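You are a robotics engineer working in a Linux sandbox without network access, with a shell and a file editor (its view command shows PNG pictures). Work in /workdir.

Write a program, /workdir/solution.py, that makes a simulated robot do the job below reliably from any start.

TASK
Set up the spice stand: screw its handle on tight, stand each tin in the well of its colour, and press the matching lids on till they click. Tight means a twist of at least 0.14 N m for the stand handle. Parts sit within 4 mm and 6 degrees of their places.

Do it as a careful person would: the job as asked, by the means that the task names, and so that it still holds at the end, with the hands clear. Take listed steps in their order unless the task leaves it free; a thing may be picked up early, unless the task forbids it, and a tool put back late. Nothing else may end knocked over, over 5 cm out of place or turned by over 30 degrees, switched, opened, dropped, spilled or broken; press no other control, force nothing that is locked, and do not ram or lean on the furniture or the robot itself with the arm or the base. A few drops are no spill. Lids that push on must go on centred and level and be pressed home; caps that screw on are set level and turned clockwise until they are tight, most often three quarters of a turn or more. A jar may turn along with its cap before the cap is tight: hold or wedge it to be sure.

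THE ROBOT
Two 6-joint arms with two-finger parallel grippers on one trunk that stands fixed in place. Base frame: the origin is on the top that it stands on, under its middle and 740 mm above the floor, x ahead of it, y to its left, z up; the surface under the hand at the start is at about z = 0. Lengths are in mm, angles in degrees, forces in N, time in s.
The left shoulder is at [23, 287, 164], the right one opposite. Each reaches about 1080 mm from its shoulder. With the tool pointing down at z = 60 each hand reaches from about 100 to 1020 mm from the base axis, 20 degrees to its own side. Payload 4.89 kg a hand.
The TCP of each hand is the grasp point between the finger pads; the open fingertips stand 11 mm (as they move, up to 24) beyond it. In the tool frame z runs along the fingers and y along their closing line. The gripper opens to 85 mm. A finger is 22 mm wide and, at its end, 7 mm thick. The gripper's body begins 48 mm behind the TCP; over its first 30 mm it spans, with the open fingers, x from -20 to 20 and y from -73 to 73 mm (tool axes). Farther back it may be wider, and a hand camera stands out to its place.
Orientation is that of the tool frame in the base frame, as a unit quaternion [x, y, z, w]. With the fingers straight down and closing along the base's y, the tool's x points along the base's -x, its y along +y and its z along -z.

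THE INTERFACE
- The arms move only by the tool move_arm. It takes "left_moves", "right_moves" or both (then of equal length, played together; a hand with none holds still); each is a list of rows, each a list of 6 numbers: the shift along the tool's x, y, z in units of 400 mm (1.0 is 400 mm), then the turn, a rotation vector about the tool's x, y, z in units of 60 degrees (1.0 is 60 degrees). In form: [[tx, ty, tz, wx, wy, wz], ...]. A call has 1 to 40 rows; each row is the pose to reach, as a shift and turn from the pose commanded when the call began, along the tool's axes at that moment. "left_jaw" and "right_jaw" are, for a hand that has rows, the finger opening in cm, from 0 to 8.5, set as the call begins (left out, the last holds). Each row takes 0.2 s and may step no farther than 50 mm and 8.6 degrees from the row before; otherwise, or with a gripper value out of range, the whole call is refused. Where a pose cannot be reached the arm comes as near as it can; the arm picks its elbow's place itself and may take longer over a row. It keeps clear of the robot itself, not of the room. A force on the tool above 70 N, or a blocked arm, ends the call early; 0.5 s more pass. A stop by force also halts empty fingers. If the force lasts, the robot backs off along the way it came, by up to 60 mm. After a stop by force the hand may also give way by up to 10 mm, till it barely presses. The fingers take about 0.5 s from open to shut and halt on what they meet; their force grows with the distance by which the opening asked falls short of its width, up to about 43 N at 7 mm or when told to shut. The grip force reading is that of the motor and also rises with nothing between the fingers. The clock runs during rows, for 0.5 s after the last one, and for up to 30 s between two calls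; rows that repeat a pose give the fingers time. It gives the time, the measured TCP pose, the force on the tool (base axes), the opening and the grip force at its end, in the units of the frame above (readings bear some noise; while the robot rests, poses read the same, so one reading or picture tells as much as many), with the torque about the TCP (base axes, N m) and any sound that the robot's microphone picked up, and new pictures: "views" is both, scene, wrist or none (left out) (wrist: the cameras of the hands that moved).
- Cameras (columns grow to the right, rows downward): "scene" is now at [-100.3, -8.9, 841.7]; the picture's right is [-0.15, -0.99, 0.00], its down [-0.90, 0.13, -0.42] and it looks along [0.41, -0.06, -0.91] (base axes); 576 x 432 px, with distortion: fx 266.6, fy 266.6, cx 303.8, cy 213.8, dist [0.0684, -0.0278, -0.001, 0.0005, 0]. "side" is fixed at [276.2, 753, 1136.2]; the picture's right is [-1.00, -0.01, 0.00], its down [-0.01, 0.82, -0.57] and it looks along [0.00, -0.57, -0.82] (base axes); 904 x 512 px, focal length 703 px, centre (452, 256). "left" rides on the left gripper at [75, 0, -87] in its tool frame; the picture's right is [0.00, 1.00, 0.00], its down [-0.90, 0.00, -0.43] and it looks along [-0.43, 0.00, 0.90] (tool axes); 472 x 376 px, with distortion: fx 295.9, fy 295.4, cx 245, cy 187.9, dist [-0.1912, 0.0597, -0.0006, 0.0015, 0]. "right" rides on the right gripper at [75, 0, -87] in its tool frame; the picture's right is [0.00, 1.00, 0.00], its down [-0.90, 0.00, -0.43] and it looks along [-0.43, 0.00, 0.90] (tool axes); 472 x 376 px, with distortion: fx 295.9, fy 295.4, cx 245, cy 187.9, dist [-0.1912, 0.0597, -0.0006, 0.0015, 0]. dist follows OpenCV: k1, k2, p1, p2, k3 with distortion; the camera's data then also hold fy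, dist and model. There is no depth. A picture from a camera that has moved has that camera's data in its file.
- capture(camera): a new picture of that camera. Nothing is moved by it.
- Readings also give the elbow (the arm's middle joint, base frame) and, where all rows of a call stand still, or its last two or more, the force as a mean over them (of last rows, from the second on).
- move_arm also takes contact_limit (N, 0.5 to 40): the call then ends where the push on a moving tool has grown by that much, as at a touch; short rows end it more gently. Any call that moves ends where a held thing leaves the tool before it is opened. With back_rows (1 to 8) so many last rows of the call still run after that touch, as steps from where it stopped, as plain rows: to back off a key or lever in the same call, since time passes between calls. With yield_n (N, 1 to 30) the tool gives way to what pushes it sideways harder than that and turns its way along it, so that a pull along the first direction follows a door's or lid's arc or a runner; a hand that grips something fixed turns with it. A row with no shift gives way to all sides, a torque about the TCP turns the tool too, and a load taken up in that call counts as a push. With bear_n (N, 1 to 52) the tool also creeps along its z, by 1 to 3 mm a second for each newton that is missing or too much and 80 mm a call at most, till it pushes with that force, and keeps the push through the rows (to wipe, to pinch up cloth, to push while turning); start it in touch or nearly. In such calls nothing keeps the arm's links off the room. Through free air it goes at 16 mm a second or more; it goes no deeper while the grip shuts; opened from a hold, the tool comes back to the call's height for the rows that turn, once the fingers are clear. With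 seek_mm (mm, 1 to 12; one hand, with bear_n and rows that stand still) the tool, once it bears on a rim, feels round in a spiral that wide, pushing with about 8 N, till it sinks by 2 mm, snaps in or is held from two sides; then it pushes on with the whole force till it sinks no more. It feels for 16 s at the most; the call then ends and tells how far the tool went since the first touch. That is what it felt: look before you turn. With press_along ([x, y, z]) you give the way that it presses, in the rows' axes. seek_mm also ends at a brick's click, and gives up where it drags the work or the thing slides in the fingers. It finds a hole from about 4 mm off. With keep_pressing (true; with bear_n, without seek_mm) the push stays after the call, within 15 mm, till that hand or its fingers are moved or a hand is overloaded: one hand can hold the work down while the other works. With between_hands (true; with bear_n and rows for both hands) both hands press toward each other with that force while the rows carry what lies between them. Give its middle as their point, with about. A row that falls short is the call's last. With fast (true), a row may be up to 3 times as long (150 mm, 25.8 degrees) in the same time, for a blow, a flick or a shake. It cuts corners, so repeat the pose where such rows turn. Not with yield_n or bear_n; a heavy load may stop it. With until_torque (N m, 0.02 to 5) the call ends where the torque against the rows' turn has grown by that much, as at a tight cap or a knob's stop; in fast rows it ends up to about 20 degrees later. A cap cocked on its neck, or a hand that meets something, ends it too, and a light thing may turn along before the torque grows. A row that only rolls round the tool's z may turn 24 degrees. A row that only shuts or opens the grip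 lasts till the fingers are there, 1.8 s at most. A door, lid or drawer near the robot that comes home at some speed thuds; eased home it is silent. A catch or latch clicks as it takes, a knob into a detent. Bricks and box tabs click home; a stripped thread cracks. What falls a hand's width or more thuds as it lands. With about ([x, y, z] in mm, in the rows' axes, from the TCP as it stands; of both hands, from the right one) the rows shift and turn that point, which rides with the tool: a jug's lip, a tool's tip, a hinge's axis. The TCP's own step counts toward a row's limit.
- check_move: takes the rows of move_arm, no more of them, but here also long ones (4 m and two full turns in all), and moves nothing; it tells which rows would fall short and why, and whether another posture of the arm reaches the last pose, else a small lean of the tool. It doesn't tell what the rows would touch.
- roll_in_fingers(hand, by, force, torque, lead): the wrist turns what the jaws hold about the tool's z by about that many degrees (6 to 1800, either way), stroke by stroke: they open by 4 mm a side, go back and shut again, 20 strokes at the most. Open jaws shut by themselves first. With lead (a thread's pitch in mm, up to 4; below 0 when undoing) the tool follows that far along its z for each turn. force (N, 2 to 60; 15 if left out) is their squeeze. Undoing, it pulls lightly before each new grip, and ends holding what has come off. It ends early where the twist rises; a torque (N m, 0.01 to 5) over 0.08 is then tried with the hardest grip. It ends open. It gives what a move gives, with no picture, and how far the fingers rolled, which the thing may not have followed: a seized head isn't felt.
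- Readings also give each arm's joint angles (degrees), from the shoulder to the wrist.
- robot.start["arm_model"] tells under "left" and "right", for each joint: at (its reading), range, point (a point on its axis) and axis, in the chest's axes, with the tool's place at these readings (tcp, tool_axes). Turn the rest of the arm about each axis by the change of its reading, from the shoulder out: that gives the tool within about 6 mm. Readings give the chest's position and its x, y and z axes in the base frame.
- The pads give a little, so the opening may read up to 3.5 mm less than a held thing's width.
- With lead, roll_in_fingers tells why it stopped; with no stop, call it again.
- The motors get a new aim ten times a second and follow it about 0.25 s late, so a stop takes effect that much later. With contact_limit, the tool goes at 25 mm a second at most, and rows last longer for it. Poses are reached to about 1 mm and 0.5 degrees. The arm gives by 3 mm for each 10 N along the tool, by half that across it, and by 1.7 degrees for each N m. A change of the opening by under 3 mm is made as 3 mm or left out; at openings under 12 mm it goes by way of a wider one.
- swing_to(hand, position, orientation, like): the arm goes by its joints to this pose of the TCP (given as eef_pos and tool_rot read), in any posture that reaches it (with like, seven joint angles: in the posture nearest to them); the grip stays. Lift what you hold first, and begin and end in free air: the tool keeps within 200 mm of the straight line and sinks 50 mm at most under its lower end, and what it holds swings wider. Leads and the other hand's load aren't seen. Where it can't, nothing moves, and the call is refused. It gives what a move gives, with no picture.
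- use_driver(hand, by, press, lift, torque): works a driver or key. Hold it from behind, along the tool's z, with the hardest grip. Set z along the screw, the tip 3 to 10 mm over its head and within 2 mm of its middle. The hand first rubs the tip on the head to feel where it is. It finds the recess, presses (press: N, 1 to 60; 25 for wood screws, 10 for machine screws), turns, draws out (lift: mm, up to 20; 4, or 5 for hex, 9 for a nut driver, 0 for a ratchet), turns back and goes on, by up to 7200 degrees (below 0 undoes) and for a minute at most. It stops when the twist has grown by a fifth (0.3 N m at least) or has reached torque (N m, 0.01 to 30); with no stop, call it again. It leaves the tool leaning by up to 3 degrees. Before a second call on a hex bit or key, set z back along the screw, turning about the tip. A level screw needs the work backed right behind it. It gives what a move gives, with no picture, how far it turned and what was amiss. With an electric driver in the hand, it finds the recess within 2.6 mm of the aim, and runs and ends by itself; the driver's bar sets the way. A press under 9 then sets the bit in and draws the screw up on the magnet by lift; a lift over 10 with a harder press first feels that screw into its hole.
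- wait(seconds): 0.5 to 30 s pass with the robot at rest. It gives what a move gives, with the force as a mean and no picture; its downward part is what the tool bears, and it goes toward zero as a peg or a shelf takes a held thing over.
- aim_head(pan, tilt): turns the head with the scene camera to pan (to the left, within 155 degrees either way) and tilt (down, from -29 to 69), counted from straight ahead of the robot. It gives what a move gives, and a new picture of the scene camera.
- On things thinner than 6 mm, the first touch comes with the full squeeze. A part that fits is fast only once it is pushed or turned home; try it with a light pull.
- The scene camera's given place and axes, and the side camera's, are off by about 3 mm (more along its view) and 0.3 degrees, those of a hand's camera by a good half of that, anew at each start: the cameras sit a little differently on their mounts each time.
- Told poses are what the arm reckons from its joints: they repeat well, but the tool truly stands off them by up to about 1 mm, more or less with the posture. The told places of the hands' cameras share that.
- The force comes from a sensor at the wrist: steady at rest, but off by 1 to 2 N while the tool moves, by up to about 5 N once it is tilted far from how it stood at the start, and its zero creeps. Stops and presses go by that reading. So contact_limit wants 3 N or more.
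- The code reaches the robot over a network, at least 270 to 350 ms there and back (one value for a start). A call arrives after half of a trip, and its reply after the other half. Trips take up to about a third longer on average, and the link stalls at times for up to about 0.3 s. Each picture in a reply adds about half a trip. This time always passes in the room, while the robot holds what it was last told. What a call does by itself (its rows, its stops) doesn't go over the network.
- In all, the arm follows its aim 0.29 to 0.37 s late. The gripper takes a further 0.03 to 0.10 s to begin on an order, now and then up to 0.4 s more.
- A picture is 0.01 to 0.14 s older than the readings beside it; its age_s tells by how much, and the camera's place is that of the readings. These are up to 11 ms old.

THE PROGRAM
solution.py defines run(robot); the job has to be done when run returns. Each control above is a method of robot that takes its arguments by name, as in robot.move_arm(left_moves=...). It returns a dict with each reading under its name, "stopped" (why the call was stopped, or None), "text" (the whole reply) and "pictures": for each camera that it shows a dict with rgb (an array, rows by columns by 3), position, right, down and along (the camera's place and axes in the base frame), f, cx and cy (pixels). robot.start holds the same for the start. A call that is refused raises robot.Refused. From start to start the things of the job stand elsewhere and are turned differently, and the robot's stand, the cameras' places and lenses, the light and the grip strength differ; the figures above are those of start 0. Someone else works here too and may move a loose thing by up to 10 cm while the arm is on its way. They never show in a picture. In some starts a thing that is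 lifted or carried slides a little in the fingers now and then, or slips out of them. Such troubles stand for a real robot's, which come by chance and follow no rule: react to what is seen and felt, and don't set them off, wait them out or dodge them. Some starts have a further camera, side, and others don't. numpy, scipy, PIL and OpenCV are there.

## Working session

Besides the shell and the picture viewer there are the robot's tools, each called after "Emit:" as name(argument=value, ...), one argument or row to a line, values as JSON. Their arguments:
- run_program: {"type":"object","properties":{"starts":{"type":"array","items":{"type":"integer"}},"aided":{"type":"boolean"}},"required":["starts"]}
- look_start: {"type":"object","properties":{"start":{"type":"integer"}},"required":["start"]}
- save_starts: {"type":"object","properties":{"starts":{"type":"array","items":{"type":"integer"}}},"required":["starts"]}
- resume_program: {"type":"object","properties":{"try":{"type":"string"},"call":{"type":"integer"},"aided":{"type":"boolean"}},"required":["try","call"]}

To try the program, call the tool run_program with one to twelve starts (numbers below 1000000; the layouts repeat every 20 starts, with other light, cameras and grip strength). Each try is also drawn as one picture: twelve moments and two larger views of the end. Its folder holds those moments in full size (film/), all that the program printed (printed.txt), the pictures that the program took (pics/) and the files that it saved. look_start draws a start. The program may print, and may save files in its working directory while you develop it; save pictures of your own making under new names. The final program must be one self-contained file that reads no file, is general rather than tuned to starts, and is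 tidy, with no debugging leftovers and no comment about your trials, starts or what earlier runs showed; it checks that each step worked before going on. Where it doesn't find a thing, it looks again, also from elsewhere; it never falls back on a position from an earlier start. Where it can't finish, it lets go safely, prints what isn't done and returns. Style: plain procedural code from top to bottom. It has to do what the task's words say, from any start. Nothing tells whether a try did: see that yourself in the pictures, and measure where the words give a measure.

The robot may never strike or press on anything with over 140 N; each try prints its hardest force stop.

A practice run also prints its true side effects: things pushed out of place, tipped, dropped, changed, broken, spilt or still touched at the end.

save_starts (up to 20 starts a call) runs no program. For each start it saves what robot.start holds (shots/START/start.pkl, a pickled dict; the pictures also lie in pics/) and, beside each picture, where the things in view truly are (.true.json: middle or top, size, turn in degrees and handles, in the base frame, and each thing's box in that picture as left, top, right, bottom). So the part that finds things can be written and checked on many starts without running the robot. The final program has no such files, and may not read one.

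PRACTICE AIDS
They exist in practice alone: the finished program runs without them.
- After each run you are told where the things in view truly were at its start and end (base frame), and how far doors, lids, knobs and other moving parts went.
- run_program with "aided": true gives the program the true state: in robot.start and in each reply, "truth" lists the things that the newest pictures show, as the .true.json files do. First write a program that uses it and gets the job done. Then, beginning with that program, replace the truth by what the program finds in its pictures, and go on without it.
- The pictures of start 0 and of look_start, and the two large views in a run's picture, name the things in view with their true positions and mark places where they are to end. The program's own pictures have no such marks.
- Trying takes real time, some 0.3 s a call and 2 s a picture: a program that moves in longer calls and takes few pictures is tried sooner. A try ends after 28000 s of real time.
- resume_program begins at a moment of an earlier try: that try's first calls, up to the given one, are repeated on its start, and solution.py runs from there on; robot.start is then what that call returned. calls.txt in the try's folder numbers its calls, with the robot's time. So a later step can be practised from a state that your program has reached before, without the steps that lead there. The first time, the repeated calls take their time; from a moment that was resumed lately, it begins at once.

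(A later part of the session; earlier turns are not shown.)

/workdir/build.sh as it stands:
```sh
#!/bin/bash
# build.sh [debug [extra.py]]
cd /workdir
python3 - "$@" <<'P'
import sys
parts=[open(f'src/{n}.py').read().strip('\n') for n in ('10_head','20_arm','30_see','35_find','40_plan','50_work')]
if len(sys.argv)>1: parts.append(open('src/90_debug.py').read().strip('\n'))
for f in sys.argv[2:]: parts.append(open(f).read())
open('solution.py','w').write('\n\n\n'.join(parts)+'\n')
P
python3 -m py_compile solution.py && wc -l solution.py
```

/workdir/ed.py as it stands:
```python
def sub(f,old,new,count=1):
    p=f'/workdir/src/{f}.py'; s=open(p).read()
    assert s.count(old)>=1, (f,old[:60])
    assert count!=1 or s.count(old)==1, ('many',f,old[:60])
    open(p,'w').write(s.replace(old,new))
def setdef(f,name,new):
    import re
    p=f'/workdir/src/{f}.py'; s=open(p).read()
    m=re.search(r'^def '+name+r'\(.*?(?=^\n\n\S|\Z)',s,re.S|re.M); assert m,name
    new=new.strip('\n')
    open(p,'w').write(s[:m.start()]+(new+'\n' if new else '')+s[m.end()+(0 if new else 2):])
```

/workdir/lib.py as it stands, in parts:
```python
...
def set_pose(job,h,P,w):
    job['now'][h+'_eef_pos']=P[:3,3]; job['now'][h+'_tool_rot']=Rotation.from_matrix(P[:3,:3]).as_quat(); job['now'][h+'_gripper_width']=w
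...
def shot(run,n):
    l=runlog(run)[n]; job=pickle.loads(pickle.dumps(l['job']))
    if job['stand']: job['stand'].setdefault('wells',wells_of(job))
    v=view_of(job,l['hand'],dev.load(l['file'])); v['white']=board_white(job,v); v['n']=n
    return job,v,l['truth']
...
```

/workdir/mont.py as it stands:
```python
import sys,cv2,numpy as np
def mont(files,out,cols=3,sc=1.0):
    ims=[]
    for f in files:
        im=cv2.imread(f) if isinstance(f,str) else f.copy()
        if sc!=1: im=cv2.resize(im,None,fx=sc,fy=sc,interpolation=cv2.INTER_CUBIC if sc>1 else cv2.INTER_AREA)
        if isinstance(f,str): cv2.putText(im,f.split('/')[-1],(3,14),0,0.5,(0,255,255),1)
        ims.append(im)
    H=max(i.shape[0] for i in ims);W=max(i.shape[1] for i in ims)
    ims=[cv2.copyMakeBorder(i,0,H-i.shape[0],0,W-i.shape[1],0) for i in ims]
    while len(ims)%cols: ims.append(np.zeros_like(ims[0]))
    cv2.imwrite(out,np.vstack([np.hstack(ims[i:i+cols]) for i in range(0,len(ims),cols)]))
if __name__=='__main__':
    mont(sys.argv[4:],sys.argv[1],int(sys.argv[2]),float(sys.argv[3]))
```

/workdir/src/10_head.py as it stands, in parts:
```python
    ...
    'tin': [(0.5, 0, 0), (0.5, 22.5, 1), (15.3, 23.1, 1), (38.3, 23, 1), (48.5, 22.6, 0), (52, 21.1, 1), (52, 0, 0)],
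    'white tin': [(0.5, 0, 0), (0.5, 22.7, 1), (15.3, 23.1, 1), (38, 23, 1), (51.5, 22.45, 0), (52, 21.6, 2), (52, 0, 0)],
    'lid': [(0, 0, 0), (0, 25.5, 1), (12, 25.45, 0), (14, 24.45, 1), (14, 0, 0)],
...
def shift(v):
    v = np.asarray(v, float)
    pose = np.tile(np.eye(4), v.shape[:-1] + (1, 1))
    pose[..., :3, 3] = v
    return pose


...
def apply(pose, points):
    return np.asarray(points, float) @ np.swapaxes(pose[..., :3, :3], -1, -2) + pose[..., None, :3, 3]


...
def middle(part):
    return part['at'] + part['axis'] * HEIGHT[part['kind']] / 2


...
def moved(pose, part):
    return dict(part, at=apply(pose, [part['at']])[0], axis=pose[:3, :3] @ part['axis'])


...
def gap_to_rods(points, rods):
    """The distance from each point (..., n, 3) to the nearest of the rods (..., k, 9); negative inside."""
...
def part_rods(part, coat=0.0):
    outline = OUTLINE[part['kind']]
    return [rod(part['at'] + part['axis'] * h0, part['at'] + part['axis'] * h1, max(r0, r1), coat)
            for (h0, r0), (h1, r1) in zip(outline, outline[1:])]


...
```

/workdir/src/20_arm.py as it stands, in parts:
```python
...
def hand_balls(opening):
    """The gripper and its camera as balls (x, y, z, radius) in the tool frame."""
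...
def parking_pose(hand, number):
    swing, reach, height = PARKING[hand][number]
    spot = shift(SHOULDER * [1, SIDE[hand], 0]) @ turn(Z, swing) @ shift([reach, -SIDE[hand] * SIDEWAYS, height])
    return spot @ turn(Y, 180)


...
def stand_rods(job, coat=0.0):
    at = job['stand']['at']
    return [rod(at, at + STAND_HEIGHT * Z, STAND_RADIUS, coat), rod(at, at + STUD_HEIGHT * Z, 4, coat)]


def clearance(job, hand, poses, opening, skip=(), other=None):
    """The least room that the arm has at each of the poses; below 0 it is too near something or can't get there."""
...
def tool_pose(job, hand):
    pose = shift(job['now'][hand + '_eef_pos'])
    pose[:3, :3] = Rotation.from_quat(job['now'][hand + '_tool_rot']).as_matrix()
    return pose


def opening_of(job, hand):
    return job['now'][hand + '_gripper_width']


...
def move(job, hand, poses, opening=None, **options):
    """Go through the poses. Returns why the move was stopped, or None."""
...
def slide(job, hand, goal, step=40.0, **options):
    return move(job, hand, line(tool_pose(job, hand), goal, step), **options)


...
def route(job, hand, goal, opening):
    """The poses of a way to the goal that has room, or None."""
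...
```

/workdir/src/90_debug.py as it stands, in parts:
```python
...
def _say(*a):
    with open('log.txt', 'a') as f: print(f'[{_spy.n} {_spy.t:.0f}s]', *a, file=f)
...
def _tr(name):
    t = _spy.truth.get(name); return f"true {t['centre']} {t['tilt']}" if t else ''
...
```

```bash
cd /workdir && cat > /tmp/a.py <<'E'
exec(open('lib.py').read())
np.set_printoptions(suppress=True,linewidth=200)
job,v,T=shot('029_start78',110)
class R:
    class Refused(Exception): pass
    def check_move(s,**k): return {'text':''}
job['robot']=R()
P=tool_pose(job,'right'); print(P.round(2))
P[:3,3]=[104.5,248.2,69.0]; set_pose(job,'right',P,0.0)
job['parts'].pop('white tin')
print({n:middle(p).round().tolist() for n,p in job['parts'].items()})
def rep(path,op):
    room=clearance(job,'right',path,op)
    h=np.array(part_rods(job['parts']['handle'])+stand_rods(job))
    b=hand_balls(op)
    for p,r in zip(path,room):
        g=(gap_to_rods(apply(p,b[:,:3]),h)-b[:,3]).min()
        print(p[:3,3].round(),p[:3,2].round(2),round(r,1),'stand/handle',round(g,1))
path=route(job,'right',parking_pose('right',0),0); rep(path,0)
for k in (2,3,4):
  set_pose(job,'right',path[k],0.0); print('from',k)
  if abs(path[k][0,3]-222.9)<20: rep(route(job,'right',parking_pose('right',0),0),0)
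E
python3 /tmp/a.py
```

```text
[[ -0.86   0.05   0.5   88.6 ]
 [  0.04   1.    -0.02 248.7 ]
 [ -0.5    0.    -0.86  64.8 ]
 [  0.     0.     0.     1.  ]]
{'purple tin': [314.0, 134.0, 36.0], 'red tin': [113.0, 116.0, 23.0], 'green lid': [329.0, -256.0, 17.0], 'yellow lid': [225.0, -295.0, 17.0], 'black tin': [390.0, 117.0, 36.0], 'yellow tin': [354.0, 321.0, 32.0], 'black lid': [224.0, -212.0, 17.0], 'white lid': [405.0, -212.0, 17.0], 'purple lid': [296.0, -369.0, 17.0], 'green tin': [466.0, 209.0, 36.0], 'red lid': [473.0, -299.0, 15.0], 'handle': [313.0, -49.0, 83.0]}
[140. 238.  80.] [ 0.48 -0.05 -0.87] 27.6 stand/handle 210.9
[176. 226.  91.] [ 0.47 -0.08 -0.88] 54.6 stand/handle 185.9
[210. 211. 102.] [ 0.44 -0.1  -0.89] 76.2 stand/handle 162.8
[243. 194. 113.] [ 0.42 -0.13 -0.9 ] 56.5 stand/handle 142.5
[275. 174. 124.] [ 0.4  -0.15 -0.91] 41.9 stand/handle 125.1
[306. 153. 135.] [ 0.37 -0.17 -0.91] 42.5 stand/handle 110.9
[335. 129. 145.] [ 0.34 -0.18 -0.92] 53.0 stand/handle 103.3
[362. 103. 156.] [ 0.31 -0.2  -0.93] 64.2 stand/handle 102.8
[387.  75. 166.] [ 0.29 -0.21 -0.94] 75.8 stand/handle 108.1
[410.  46. 176.] [ 0.26 -0.21 -0.94] 88.3 stand/handle 112.1
[431.  15. 186.] [ 0.23 -0.22 -0.95] 90.1 stand/handle 114.2
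[450. -18. 196.] [ 0.2  -0.22 -0.96] 91.4 stand/handle 124.2
[465. -52. 206.] [ 0.17 -0.22 -0.96] 82.0 stand/handle 140.8
[479. -88. 216.] [ 0.14 -0.21 -0.97] 75.0 stand/handle 157.9
[ 489. -124.  225.] [ 0.11 -0.2  -0.97] 70.6 stand/handle 177.0
[ 495. -161.  235.] [ 0.08 -0.19 -0.98] 68.8 stand/handle 198.7
[ 499. -199.  244.] [ 0.06 -0.17 -0.98] 69.9 stand/handle 219.4
[ 499. -237.  252.] [ 0.04 -0.15 -0.99] 73.9 stand/handle 241.3
[ 496. -275.  261.] [ 0.02 -0.13 -0.99] 80.9 stand/handle 264.2
[ 489. -312.  269.] [ 0.  -0.1 -1. ] 75.7 stand/handle 287.4
[ 478. -348.  276.] [-0.   -0.07 -1.  ] 67.4 stand/handle 310.7
[ 463. -384.  284.] [-0.01 -0.03 -1.  ] 59.8 stand/handle 333.7
[ 444. -417.  290.] [ 0. -0. -1.] 53.2 stand/handle 356.0
from 2
[243. 194. 113.] [ 0.42 -0.13 -0.9 ] 56.5 stand/handle 142.5
[275. 174. 124.] [ 0.4  -0.15 -0.91] 41.9 stand/handle 125.1
[306. 153. 135.] [ 0.37 -0.17 -0.91] 42.5 stand/handle 110.9
[335. 129. 145.] [ 0.34 -0.18 -0.92] 53.0 stand/handle 103.3
[362. 103. 156.] [ 0.31 -0.2  -0.93] 64.2 stand/handle 102.8
[387.  75. 166.] [ 0.29 -0.21 -0.94] 75.8 stand/handle 108.1
[410.  46. 176.] [ 0.26 -0.21 -0.94] 88.3 stand/handle 112.1
[431.  15. 186.] [ 0.23 -0.22 -0.95] 90.1 stand/handle 114.2
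[450. -18. 196.] [ 0.2  -0.22 -0.96] 91.4 stand/handle 124.2
[465. -52. 206.] [ 0.17 -0.22 -0.96] 82.0 stand/handle 140.8
[479. -88. 216.] [ 0.14 -0.21 -0.97] 75.0 stand/handle 157.9
[ 489. -124.  225.] [ 0.11 -0.2  -0.97] 70.6 stand/handle 177.0
[ 495. -161.  235.] [ 0.08 -0.19 -0.98] 68.8 stand/handle 198.7
[ 499. -199.  244.] [ 0.06 -0.17 -0.98] 69.9 stand/handle 219.4
[ 499. -237.  252.] [ 0.04 -0.15 -0.99] 73.9 stand/handle 241.3
[ 496. -275.  261.] [ 0.02 -0.13 -0.99] 80.9 stand/handle 264.2
[ 489. -312.  269.] [ 0.  -0.1 -1. ] 75.7 stand/handle 287.4
[ 478. -348.  276.] [-0.   -0.07 -1.  ] 67.4 stand/handle 310.7
[ 463. -384.  284.] [-0.01 -0.03 -1.  ] 59.8 stand/handle 333.7
[ 444. -417.  290.] [ 0. -0. -1.] 53.2 stand/handle 356.0
from 3
from 4
```

```bash
cd /workdir && cat mkresume.py src/b1.py src/b2.py
```

```text
"""mkresume.py run n body.py -> src/exp_r.py: restores the job as of picture/state n, then runs body's _go(job)"""
import sys,pickle,base64,os,zlib,json
import numpy as np
run,n,body=sys.argv[1],int(sys.argv[2]),sys.argv[3]
f=f'runs/{run}/state_{n}.pk'
job=pickle.load(open(f,'rb'))['job'] if os.path.exists(f) else {l['n']:l for l in pickle.load(open(f'runs/{run}/log.pk','rb'))}[n]['job']
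s=base64.b64encode(zlib.compress(pickle.dumps(job))).decode()
open('src/exp_r.py','w').write(open(body).read()+f'''
def _experiment(robot):
    import base64, zlib
    job = pickle.loads(zlib.decompress(base64.b64decode({s!r})))
    job['robot'] = robot
    job['now'] = robot.start if 'left_eef_pos' in robot.start else robot.wait(seconds=0.5)
    _go(job)
''')
os.system('./build.sh debug src/exp_r.py')
def _go(job):
    names = [c + ' lid' for c in ('white', 'green', 'black')]
    for name in names: job['last'][name] = middle(job['parts'].pop(name))
    for name in names:
        hand = fetch(job, name); _say('== FETCH', name, hand, _tr(name))
        if hand: set_down(job, hand)
def _go(job):
    job['parts']['handle'] = {'kind': 'handle', 'name': 'handle', 'axis': unit(np.array([.34, .94, 0]))}
    job['parts']['handle']['at'] = np.array([436., -299, 25]) - 46.5 * job['parts']['handle']['axis']
    look(job, 'right'); _say('TRUTH', _tr('handle'), 'grip', grip_for(job, 'handle'))
    for k in range(2): draw_clear(job, 'handle')
    draw_clear(job, 'red tin'); draw_clear(job, 'white lid'); draw_clear(job, 'black tin')
    hand = fetch(job, 'handle'); _say('== FETCH', hand)
    _say('== PUT', put_on(job, hand, 'handle'))
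```

```bash
cd /workdir && cat > src/b3.py <<'E'
def _go(job):
    def where(tag):
        job['robot'].capture(camera='scene'); _say(tag, _tr('stand'), _tr('white tin'), tool_pose(job, 'right')[:3, 3].round(), job['now']['right_joint angles'] if 'right_joint angles' in job['now'] else '')
    where('start')
    job['parts'].pop('white tin')
    path = route(job, 'right', parking_pose('right', 0), 0)
    for k in range(0, len(path), 4):
        _say(move(job, 'right', path[k:k + 4])); where('step')
E
python3 mkresume.py 029_start78 110 src/b3.py
```

```text
1919 solution.py
```

Emit:
resume_program(
  try="029_start78",
  call=116,
  aided=true,
)

```text
start 78: the program ran to its end; ended at 298 s after 12 calls; force stops 0; side effects: none; picture: runs/030_start78/film.png
truly, at the start (base frame, mm): spice stand middle [313.0, -47.0, 30.0], turned -90.0 degrees; yellow spice tin middle [354.0, 319.0, 32.0], turned 132.0 degrees; red spice tin middle [113.0, 115.0, 23.0], turned 91.0 degrees; green spice tin middle [460.0, 211.0, 36.0], turned -116.0 degrees; white spice tin middle [113.0, 247.0, 23.0], turned 88.0 degrees; black spice tin middle [390.0, 116.0, 36.0], turned 23.0 degrees; purple spice tin middle [313.0, 133.0, 36.0], turned -90.0 degrees; yellow tin lid middle [223.0, -294.0, 17.0], turned 90.0 degrees; red tin lid middle [470.0, -299.0, 15.0], turned -11.0 degrees; green tin lid middle [327.0, -256.0, 17.0], turned -20.0 degrees; white tin lid middle [403.0, -212.0, 17.0], turned 90.0 degrees; black tin lid middle [223.0, -212.0, 17.0], turned 90.0 degrees; purple tin lid middle [294.0, -368.0, 17.0], turned 22.0 degrees; stand handle middle [411.0, -394.0, 22.0], turned -52.0 degrees; spice stand leaflet middle [583.0, -47.0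, 133.0], turned -90.0 degrees; white prep board middle [313.0, -47.0, 5.0], turned -90.0 degrees
truly, at the end (base frame, mm): spice stand middle [323.0, -49.0, 30.0], turned -92.0 degrees; yellow spice tin middle [366.0, 321.0, 31.0], turned 150.0 degrees; red spice tin middle [113.0, 115.0, 23.0], turned 91.0 degrees; green spice tin middle [476.0, 207.0, 36.0], turned -118.0 degrees; white spice tin middle [156.0, 243.0, 23.0], turned 88.0 degrees; black spice tin middle [405.0, 113.0, 36.0], turned 21.0 degrees; purple spice tin middle [328.0, 132.0, 36.0], turned -91.0 degrees; yellow tin lid middle [227.0, -292.0, 17.0], turned 88.0 degrees; red tin lid middle [474.0, -303.0, 15.0], turned -11.0 degrees; green tin lid middle [332.0, -257.0, 17.0], turned -22.0 degrees; white tin lid middle [409.0, -215.0, 17.0], turned 88.0 degrees; black tin lid middle [229.0, -210.0, 17.0], turned 88.0 degrees; purple tin lid middle [296.0, -368.0, 17.0], turned 20.0 degrees; stand handle middle [323.0, -49.0, 83.0], turned -74.0 degrees; green napkin middle [288.0, -614.0, 23.0], its own corners [[303.0, -617.0, 1.0], [321.0, -510.0, 1.0], [256.0, -545.0, 14.0], [271.0, -733.0, 1.0]], 23% lying open; spice stand leaflet middle [583.0, -47.0, 133.0], turned -90.0 degrees
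```

```bash
cd /workdir && cat > e14.py <<'E'
exec(open('ed.py').read())
setdef('50_work','holds','''
def holds(job, hand):
    """Whether the hand still holds its part; if that has slipped out, note where and lift the fingers off it."""
    if job['load'][hand] is not None and opening_of(job, hand) < job['width'] - 4:
        tool = tool_pose(job, hand)
        job['last'][job['held']] = middle(moved(tool, job['load'][hand]))
        job['load'][hand], job['held'] = None, None
        slide(job, hand, shift(np.clip(180 - tool[2, 3], 0, 70) * Z) @ tool)
    return job['load'][hand] is not None
''')
E
python3 e14.py; cat src/30_see.py
```

```text
# ---------------------------------------------------------------- pictures

def camera_on_tool():
    return shift(CAMERA_AT) @ turn(Y, -CAMERA_LEAN) @ turn(Z, 90)


def view_of(job, hand, picture):
    """A hand camera's picture with what is needed to measure in it."""
    told = shift(picture['position'])
    told[:3, :3] = Rotation.from_matrix(np.stack([picture[k] for k in ('right', 'down', 'along')], 1)).as_matrix()
    rgb = picture['rgb'].astype(np.float32)
    red, green, blue = np.moveaxis(cv2.GaussianBlur(rgb, (0, 0), 0.7), -1, 0)
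    light = (red + green + blue) / 3
    tones = np.stack([light, (red - green) / (light + 50), (green - blue) / (light + 50)], -1)
    gx, gy = (cv2.Sobel(tones, cv2.CV_32F, *order) for order in ((1, 0), (0, 1)))
    grain = np.percentile(np.hypot(gx, gy), 35, axis=(0, 1)).astype(np.float32)
    gx, gy = (g / (5 * np.maximum(grain, np.float32([4, 0.015, 0.015]))) for g in (gx, gy))
    slopes = np.concatenate([gx, gy], -1)
    tensor = cv2.GaussianBlur(np.stack([dot(gx, gx) - dot(gy, gy), 2 * dot(gx, gy), dot(slopes, slopes)], -1), (0, 0), 0.6)
    edges = tensor[..., :2] / (cv2.dilate(tensor[..., 2], np.ones((3, 3))) + 0.7)[..., None]
    view = {'hand': hand, 'told': told, 'pose': told @ job['mount'][hand], 'rgb': rgb, 'slopes': slopes,
            'edges': edges, 'dist': picture['dist'],
            'focal': np.array([picture['f'], picture['fy']]), 'centre': np.array([picture['cx'], picture['cy']]),
            'tool': told @ np.linalg.inv(camera_on_tool()), 'opening': opening_of(job, hand)}
    view['clear'] = np.zeros(rgb.shape[:2], np.uint8)
    view['clear'][3:-3, 3:-3] = 1
    fingers = hand_balls(view['opening'])[:-4] + [0, 0, 0, 2]
    for finger in np.split(fingers, 2):
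        for piece in (finger[:14], finger[12:-1]):
            cover(view, view['clear'], apply(view['tool'], piece[:, :3]), piece[:, 3])
    view['clear'][-22:] = 0
    other = arm_rods(OTHER[hand], tool_pose(job, OTHER[hand]))
    own = arm_chain(hand, joints_for(hand, view['tool']))[1][:5]
    for link in np.vstack([other, own, fixed_rods(job)[:3]]):
        if np.isfinite(link).all():
            cover(view, view['clear'], link[:3] + np.outer(np.linspace(-1, 1, 9), link[3:6] * link[6]), link[7] + link[8] + 9)
    return view


def project(view, points):
    p = (points - view['pose'][:3, 3]) @ view['pose'][:3, :3]
    x, y = np.moveaxis(np.clip(p[..., :2] / np.maximum(p[..., 2:], 1e-3), -3, 3), -1, 0)
    k1, k2, p1, p2, k3 = view['dist']
    r = x * x + y * y
    gain = 1 + r * (k1 + r * (k2 + r * k3)) + 2 * (p1 * y + p2 * x)
    return view['centre'] + view['focal'] * np.stack([x * gain + p2 * r, y * gain + p1 * r], -1)


def sample(image, pixels):
    flat = pixels.reshape(-1, pixels.shape[-2], 2).astype(np.float32)
    return cv2.remap(image, flat, None, cv2.INTER_LINEAR).reshape(pixels.shape[:-1] + image.shape[2:])


def cover(view, mask, centres, radii):
    """Blank the outline of these balls in the mask."""
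    ray = unit(centres - view['pose'][:3, 3])
    across = unit(np.cross(ray, view['pose'][:3, 0]))
    ring = heading(np.arange(0, 360, 30))[:, None]
    rim = centres + (ring[..., :1] * across + ring[..., 1:2] * np.cross(ray, across)) * np.reshape(radii, (-1, 1))
    pixels = project(view, rim[:, ray @ view['pose'][:3, 2] > 0.45]).reshape(-1, 2)
    if len(pixels):
        cv2.fillConvexPoly(mask, cv2.convexHull(pixels.round().astype(np.int32)), 0)


def pose_of(thing):
    return frame(thing['at'], thing['axis']) @ turn(Z, thing.get('yaw', 0))


def round_lines(section, eye, step):
    """The lines that a round thing shows from the eye, in its own axes: points, and the stretch of line at each."""
    h, r, marked = np.array(section, float).T
    side = unit(np.c_[np.diff(r), np.diff(h)])
    far, bearing = np.hypot(eye[0], eye[1]), np.degrees(np.arctan2(eye[1], eye[0]))
    count = int(2 * np.pi * r.max() / step)
    out = heading((np.arange(count) + 0.5) * 360 / count)
    facing = (side[:, 1:] * (out @ eye - r[:-1, None]) - side[:, :1] * (eye[2] - h[:-1, None])) / np.linalg.norm(eye)
    bend = side[:-1, 0] * side[1:, 1] - side[:-1, 1] * side[1:, 0]
    first, second = facing[:-1], facing[1:]
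    marks = np.where(bend[:, None] > 0, np.maximum(first, second) > 0, np.minimum(first, second) > 0.03)
    marks &= (marked[1:-1, None] == 1) | ((marked[1:-1, None] == 2) & (out @ eye > r[1:-1, None]))
    ring, k = np.nonzero(marks | ((bend[:, None] > 0) & (first * second < 0)))
    width = np.where(facing < 0, 1, np.minimum(facing * np.hypot(np.diff(r), np.diff(h))[:, None] * 100 / np.linalg.norm(eye), 1))
    apart = (width[ring, k] + width[ring + 1, k]) / 2
    points = [out[k] * r[ring + 1, None] + h[ring + 1, None] * Z]
    lines = [np.cross(Z, out[k]) * (apart * r[ring + 1])[:, None] * 2 * np.pi / count]
    for j in np.flatnonzero(side[:, 1] > 0):
        cosine = (r[j] + side[j, 0] / side[j, 1] * (eye[2] - h[j])) / max(far, 1e-3)
        if abs(cosine) < 1:
            pieces = int(np.hypot(h[j + 1] - h[j], r[j + 1] - r[j]) / step) + 1
            for way in heading(bearing + np.degrees(np.arccos(cosine)) * np.array([-1, 1])):
                piece = ((r[j + 1] - r[j]) * way + (h[j + 1] - h[j]) * Z) / pieces
                points.append(r[j] * way + h[j] * Z + np.outer(np.arange(pieces) + 0.5, piece))
                lines.append(np.tile(piece, (pieces, 1)))
    return np.vstack(points), np.vstack(lines)


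def straight_lines(corners, step):
    points, lines = [], []
    for a, b in zip(corners, corners[1:]):
        pieces = int(np.linalg.norm(b - a) / step) + 1
        points.append(a + np.outer(np.arange(pieces) + 0.5, b - a) / pieces)
        lines.append(np.tile((b - a) / pieces, (pieces, 1)))
    return np.vstack(points), np.vstack(lines)


def lines_of(thing, view, step):
    """The thing's lines in this view: points, the way across the line at each, and the length that each stands for."""
    pose, kind = pose_of(thing), thing['kind']
    eye = (view['pose'][:3, 3] - pose[:3, 3]) @ pose[:3, :3]
    if kind == 'board':
        corners = np.array([(1, 1, 1), (1, -1, 1), (-1, -1, 1), (-1, 1, 1), (1, 1, 1)]) * np.r_[BOARD_HALF, BOARD_TOP]
        points, lines = straight_lines(corners, step)
    elif kind == 'leaflet':
        corners = np.array([(1, 1, 1), (0, 1, 0), (0, -1, 0), (1, -1, 1)]) * [LEAFLET_LEAN, LEAFLET_HALF, LEAFLET_TOP]
        points, lines = straight_lines(corners, step)
    else:
        points, lines = round_lines(SECTION.get(thing.get('name'), SECTION[kind]), eye, step)
    if kind == 'stand':
        for name, offset in [(name, WELL_RING * heading(-60 * k)) for k, name in enumerate(thing['wells'])] + [('disc', 0)]:
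            more = round_lines(SECTION[name], eye - offset, step)
            points, lines = np.vstack([points, more[0] + offset]), np.vstack([lines, more[1]])
    if 'sunk' in thing:
        points, lines = points[points[:, 2] > thing['sunk']], lines[points[:, 2] > thing['sunk']]
    if kind == 'handle':
        h, r, _ = np.array(SECTION[kind]).T
        share = (h - points[:, 2:]) / (eye[2] - points[:, 2:] + 1e-6)
        passing = np.linalg.norm(points[:, None, :2] + share[..., None] * (eye - points)[:, None, :2], axis=-1)
        seen = ~((share > 1e-3) & (passing < r - 0.5)).any(-1)
        points, lines = points[seen], lines[seen]
    across = np.cross(lines, unit(points - eye)) @ pose[:3, :3].T
    return apply(pose, points), unit(across), np.linalg.norm(across, axis=-1)


def clear_of(view, things):
    """The view with these parts blanked out."""
    clear = view['clear'].copy()
    for part in things:
        balls = part_balls(part)
        cover(view, clear, balls[:, :3], balls[:, 3] + 4)
    return dict(view, clear=clear)


def measure(view, thing, reach):
    """For points on the thing's lines: the way across, pixels a mm, how far off an edge lies (pixels), and its weight."""
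    size = np.linalg.norm(thing['at'] - view['pose'][:3, 3]) / view['focal'][0]
    points, across, length = lines_of(thing, view, np.clip(3 * size, 1.5, 5))
    pixels = project(view, points)
    seen = (sample(view['clear'], pixels[None])[0] > 0) if len(points) else []
    points, across, length, pixels = points[seen], across[seen], length[seen], pixels[seen]
    if not len(points):
        return points, across, length, length, length
    normal = project(view, points + across) - pixels
    scale = np.linalg.norm(normal, axis=-1)
    normal = unit(normal)[:, None]
    offsets = np.arange(-reach - 1, reach + 1.1)
    spots = pixels[:, None] + normal * offsets[:, None]
    slopes = sample(view['slopes'], spots)
    over = slopes[..., :3] * normal[..., :1] + slopes[..., 3:] * normal[..., 1:]
    strength = np.sqrt(np.maximum(2 * dot(over, over) - dot(slopes, slopes), 0))
    before, here, after = strength[:, :-2], strength[:, 1:-1], strength[:, 2:]
    misses = offsets[1:-1] + np.clip((after - before) / (2 * np.maximum(2 * here - before - after, 1e-6)), -0.5, 0.5)
    worth = (here >= before) * (here > after) * sample(view['clear'], spots[:, 1:-1]) * (here / (here + 1)) ** 2
    best = np.arange(len(points)), np.argmax(worth * np.exp(-(misses / (reach + 1)) ** 2), 1)
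    return points, across, scale, misses[best], worth[best] * length * scale / 3


def solve(rows, misses, weights, slack, so_far, spread):
    """The change that best removes the misses, wild ones set aside, held back by the slack."""
    change = np.zeros(len(slack))
    hold = 1 / np.square(slack)
    for width in (2, 1.4, 1, 1):
        trust = weights / (1 + ((misses - rows @ change) / (spread * width)) ** 2) ** 2
        change = np.linalg.solve(rows.T @ (rows * trust[:, None]) + np.diag(hold), rows.T @ (trust * misses) - hold * so_far)
    return change


def levers(points, across, scale, pose):
    """How many pixels each point moves across its line for a mm along, or a degree about, each axis of the pose."""
    spin = np.radians(np.cross(points - pose[:3, 3], across))
    return np.c_[across @ pose[:3, :3], spin @ pose[:3, :3]] * scale[:, None]


def nudged(thing, pivot, change):
    motion = pivot @ shift(change[:3]) @ turn(change[3:], 1.0) @ np.linalg.inv(pivot)
    if 'yaw' in thing:
        return dict(thing, at=apply(motion, [thing['at']])[0], yaw=thing['yaw'] + change[5])
    return moved(motion, thing)


def fit(thing, views, slack, reaches=(5, 3, 2, 2), axes=np.eye(4)):
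    """Shift and turn the thing till its lines lie on the pictures' edges. Slack: how far it may go along and about the axes."""
    so_far = np.zeros(6)
    for reach in reaches:
        pivot = axes.copy()
        pivot[:3, 3] = middle(thing) if thing['kind'] in HEIGHT else thing['at']
        points, across, scale, misses, weights = map(np.concatenate, zip(*(measure(view, thing, reach) for view in views)))
        change = solve(levers(points, across, scale, pivot), misses, weights, slack, so_far, 0.4 * reach)
        so_far += change
        thing = nudged(thing, pivot, change)
    return thing


def calibrate(job, hand, views):
    """Find how the camera sits on this hand, from views of the stand with the hand turned different ways."""
    stand, so_far = job['stand'], np.zeros(12)
    for reach in (8, 6, 4, 3, 2, 2, 2):
        rows, misses, weights = [], [], []
        for view in views:
            points, across, scale, miss, weight = measure(view, stand, reach)
            rows.append(np.c_[levers(points, across, scale, shift(stand['at'])), -levers(points, across, scale, view['pose'])])
            misses.append(miss)
            weights.append(weight)
        slack = [20, 20, 0.01, 0.001, 0.001, 5, 1.5, 1.5, 3, 0.2, 0.2, 0.2]
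        change = solve(np.vstack(rows), np.concatenate(misses), np.concatenate(weights), slack, so_far, 0.4 * reach)
        so_far += change
        stand = nudged(stand, shift(stand['at']), change[:6])
        job['mount'][hand] = job['mount'][hand] @ shift(change[6:9]) @ turn(change[9:], 1.0)
        for view in views:
            view['pose'] = view['told'] @ job['mount'][hand]
    return stand


def colour_at(views, points, normals):
    """The middle colour, with the board's as 1, of those of the points that face a camera; None if too few do."""
    colours = []
    for view in views:
        pixels = project(view, points)[None]
        facing = dot(unit(view['pose'][:3, 3] - points), normals) > 0.3
        colours.append(sample(view['rgb'], pixels)[facing & (sample(view['clear'], pixels) > 0)] / view['white'])
    colours = np.vstack(colours)
    return np.median(colours, 0) if len(colours) > 8 else None


def side_colour(part, views, heights):
    out = np.tile(heading(np.arange(0, 360, 10)), (len(heights), 1))
    points = out * RADIUS[part['kind']] + np.repeat(heights, 36)[:, None] * Z
    return colour_at(views, apply(pose_of(part), points), out @ pose_of(part)[:3, :3].T)


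def face_colour(at, normal, views, radius=17):
    points = np.vstack([heading(np.arange(0, 360, 20)) * radius * share for share in (0.4, 0.7, 1)])
    return colour_at(views, apply(frame(at, normal), points), normal)
```

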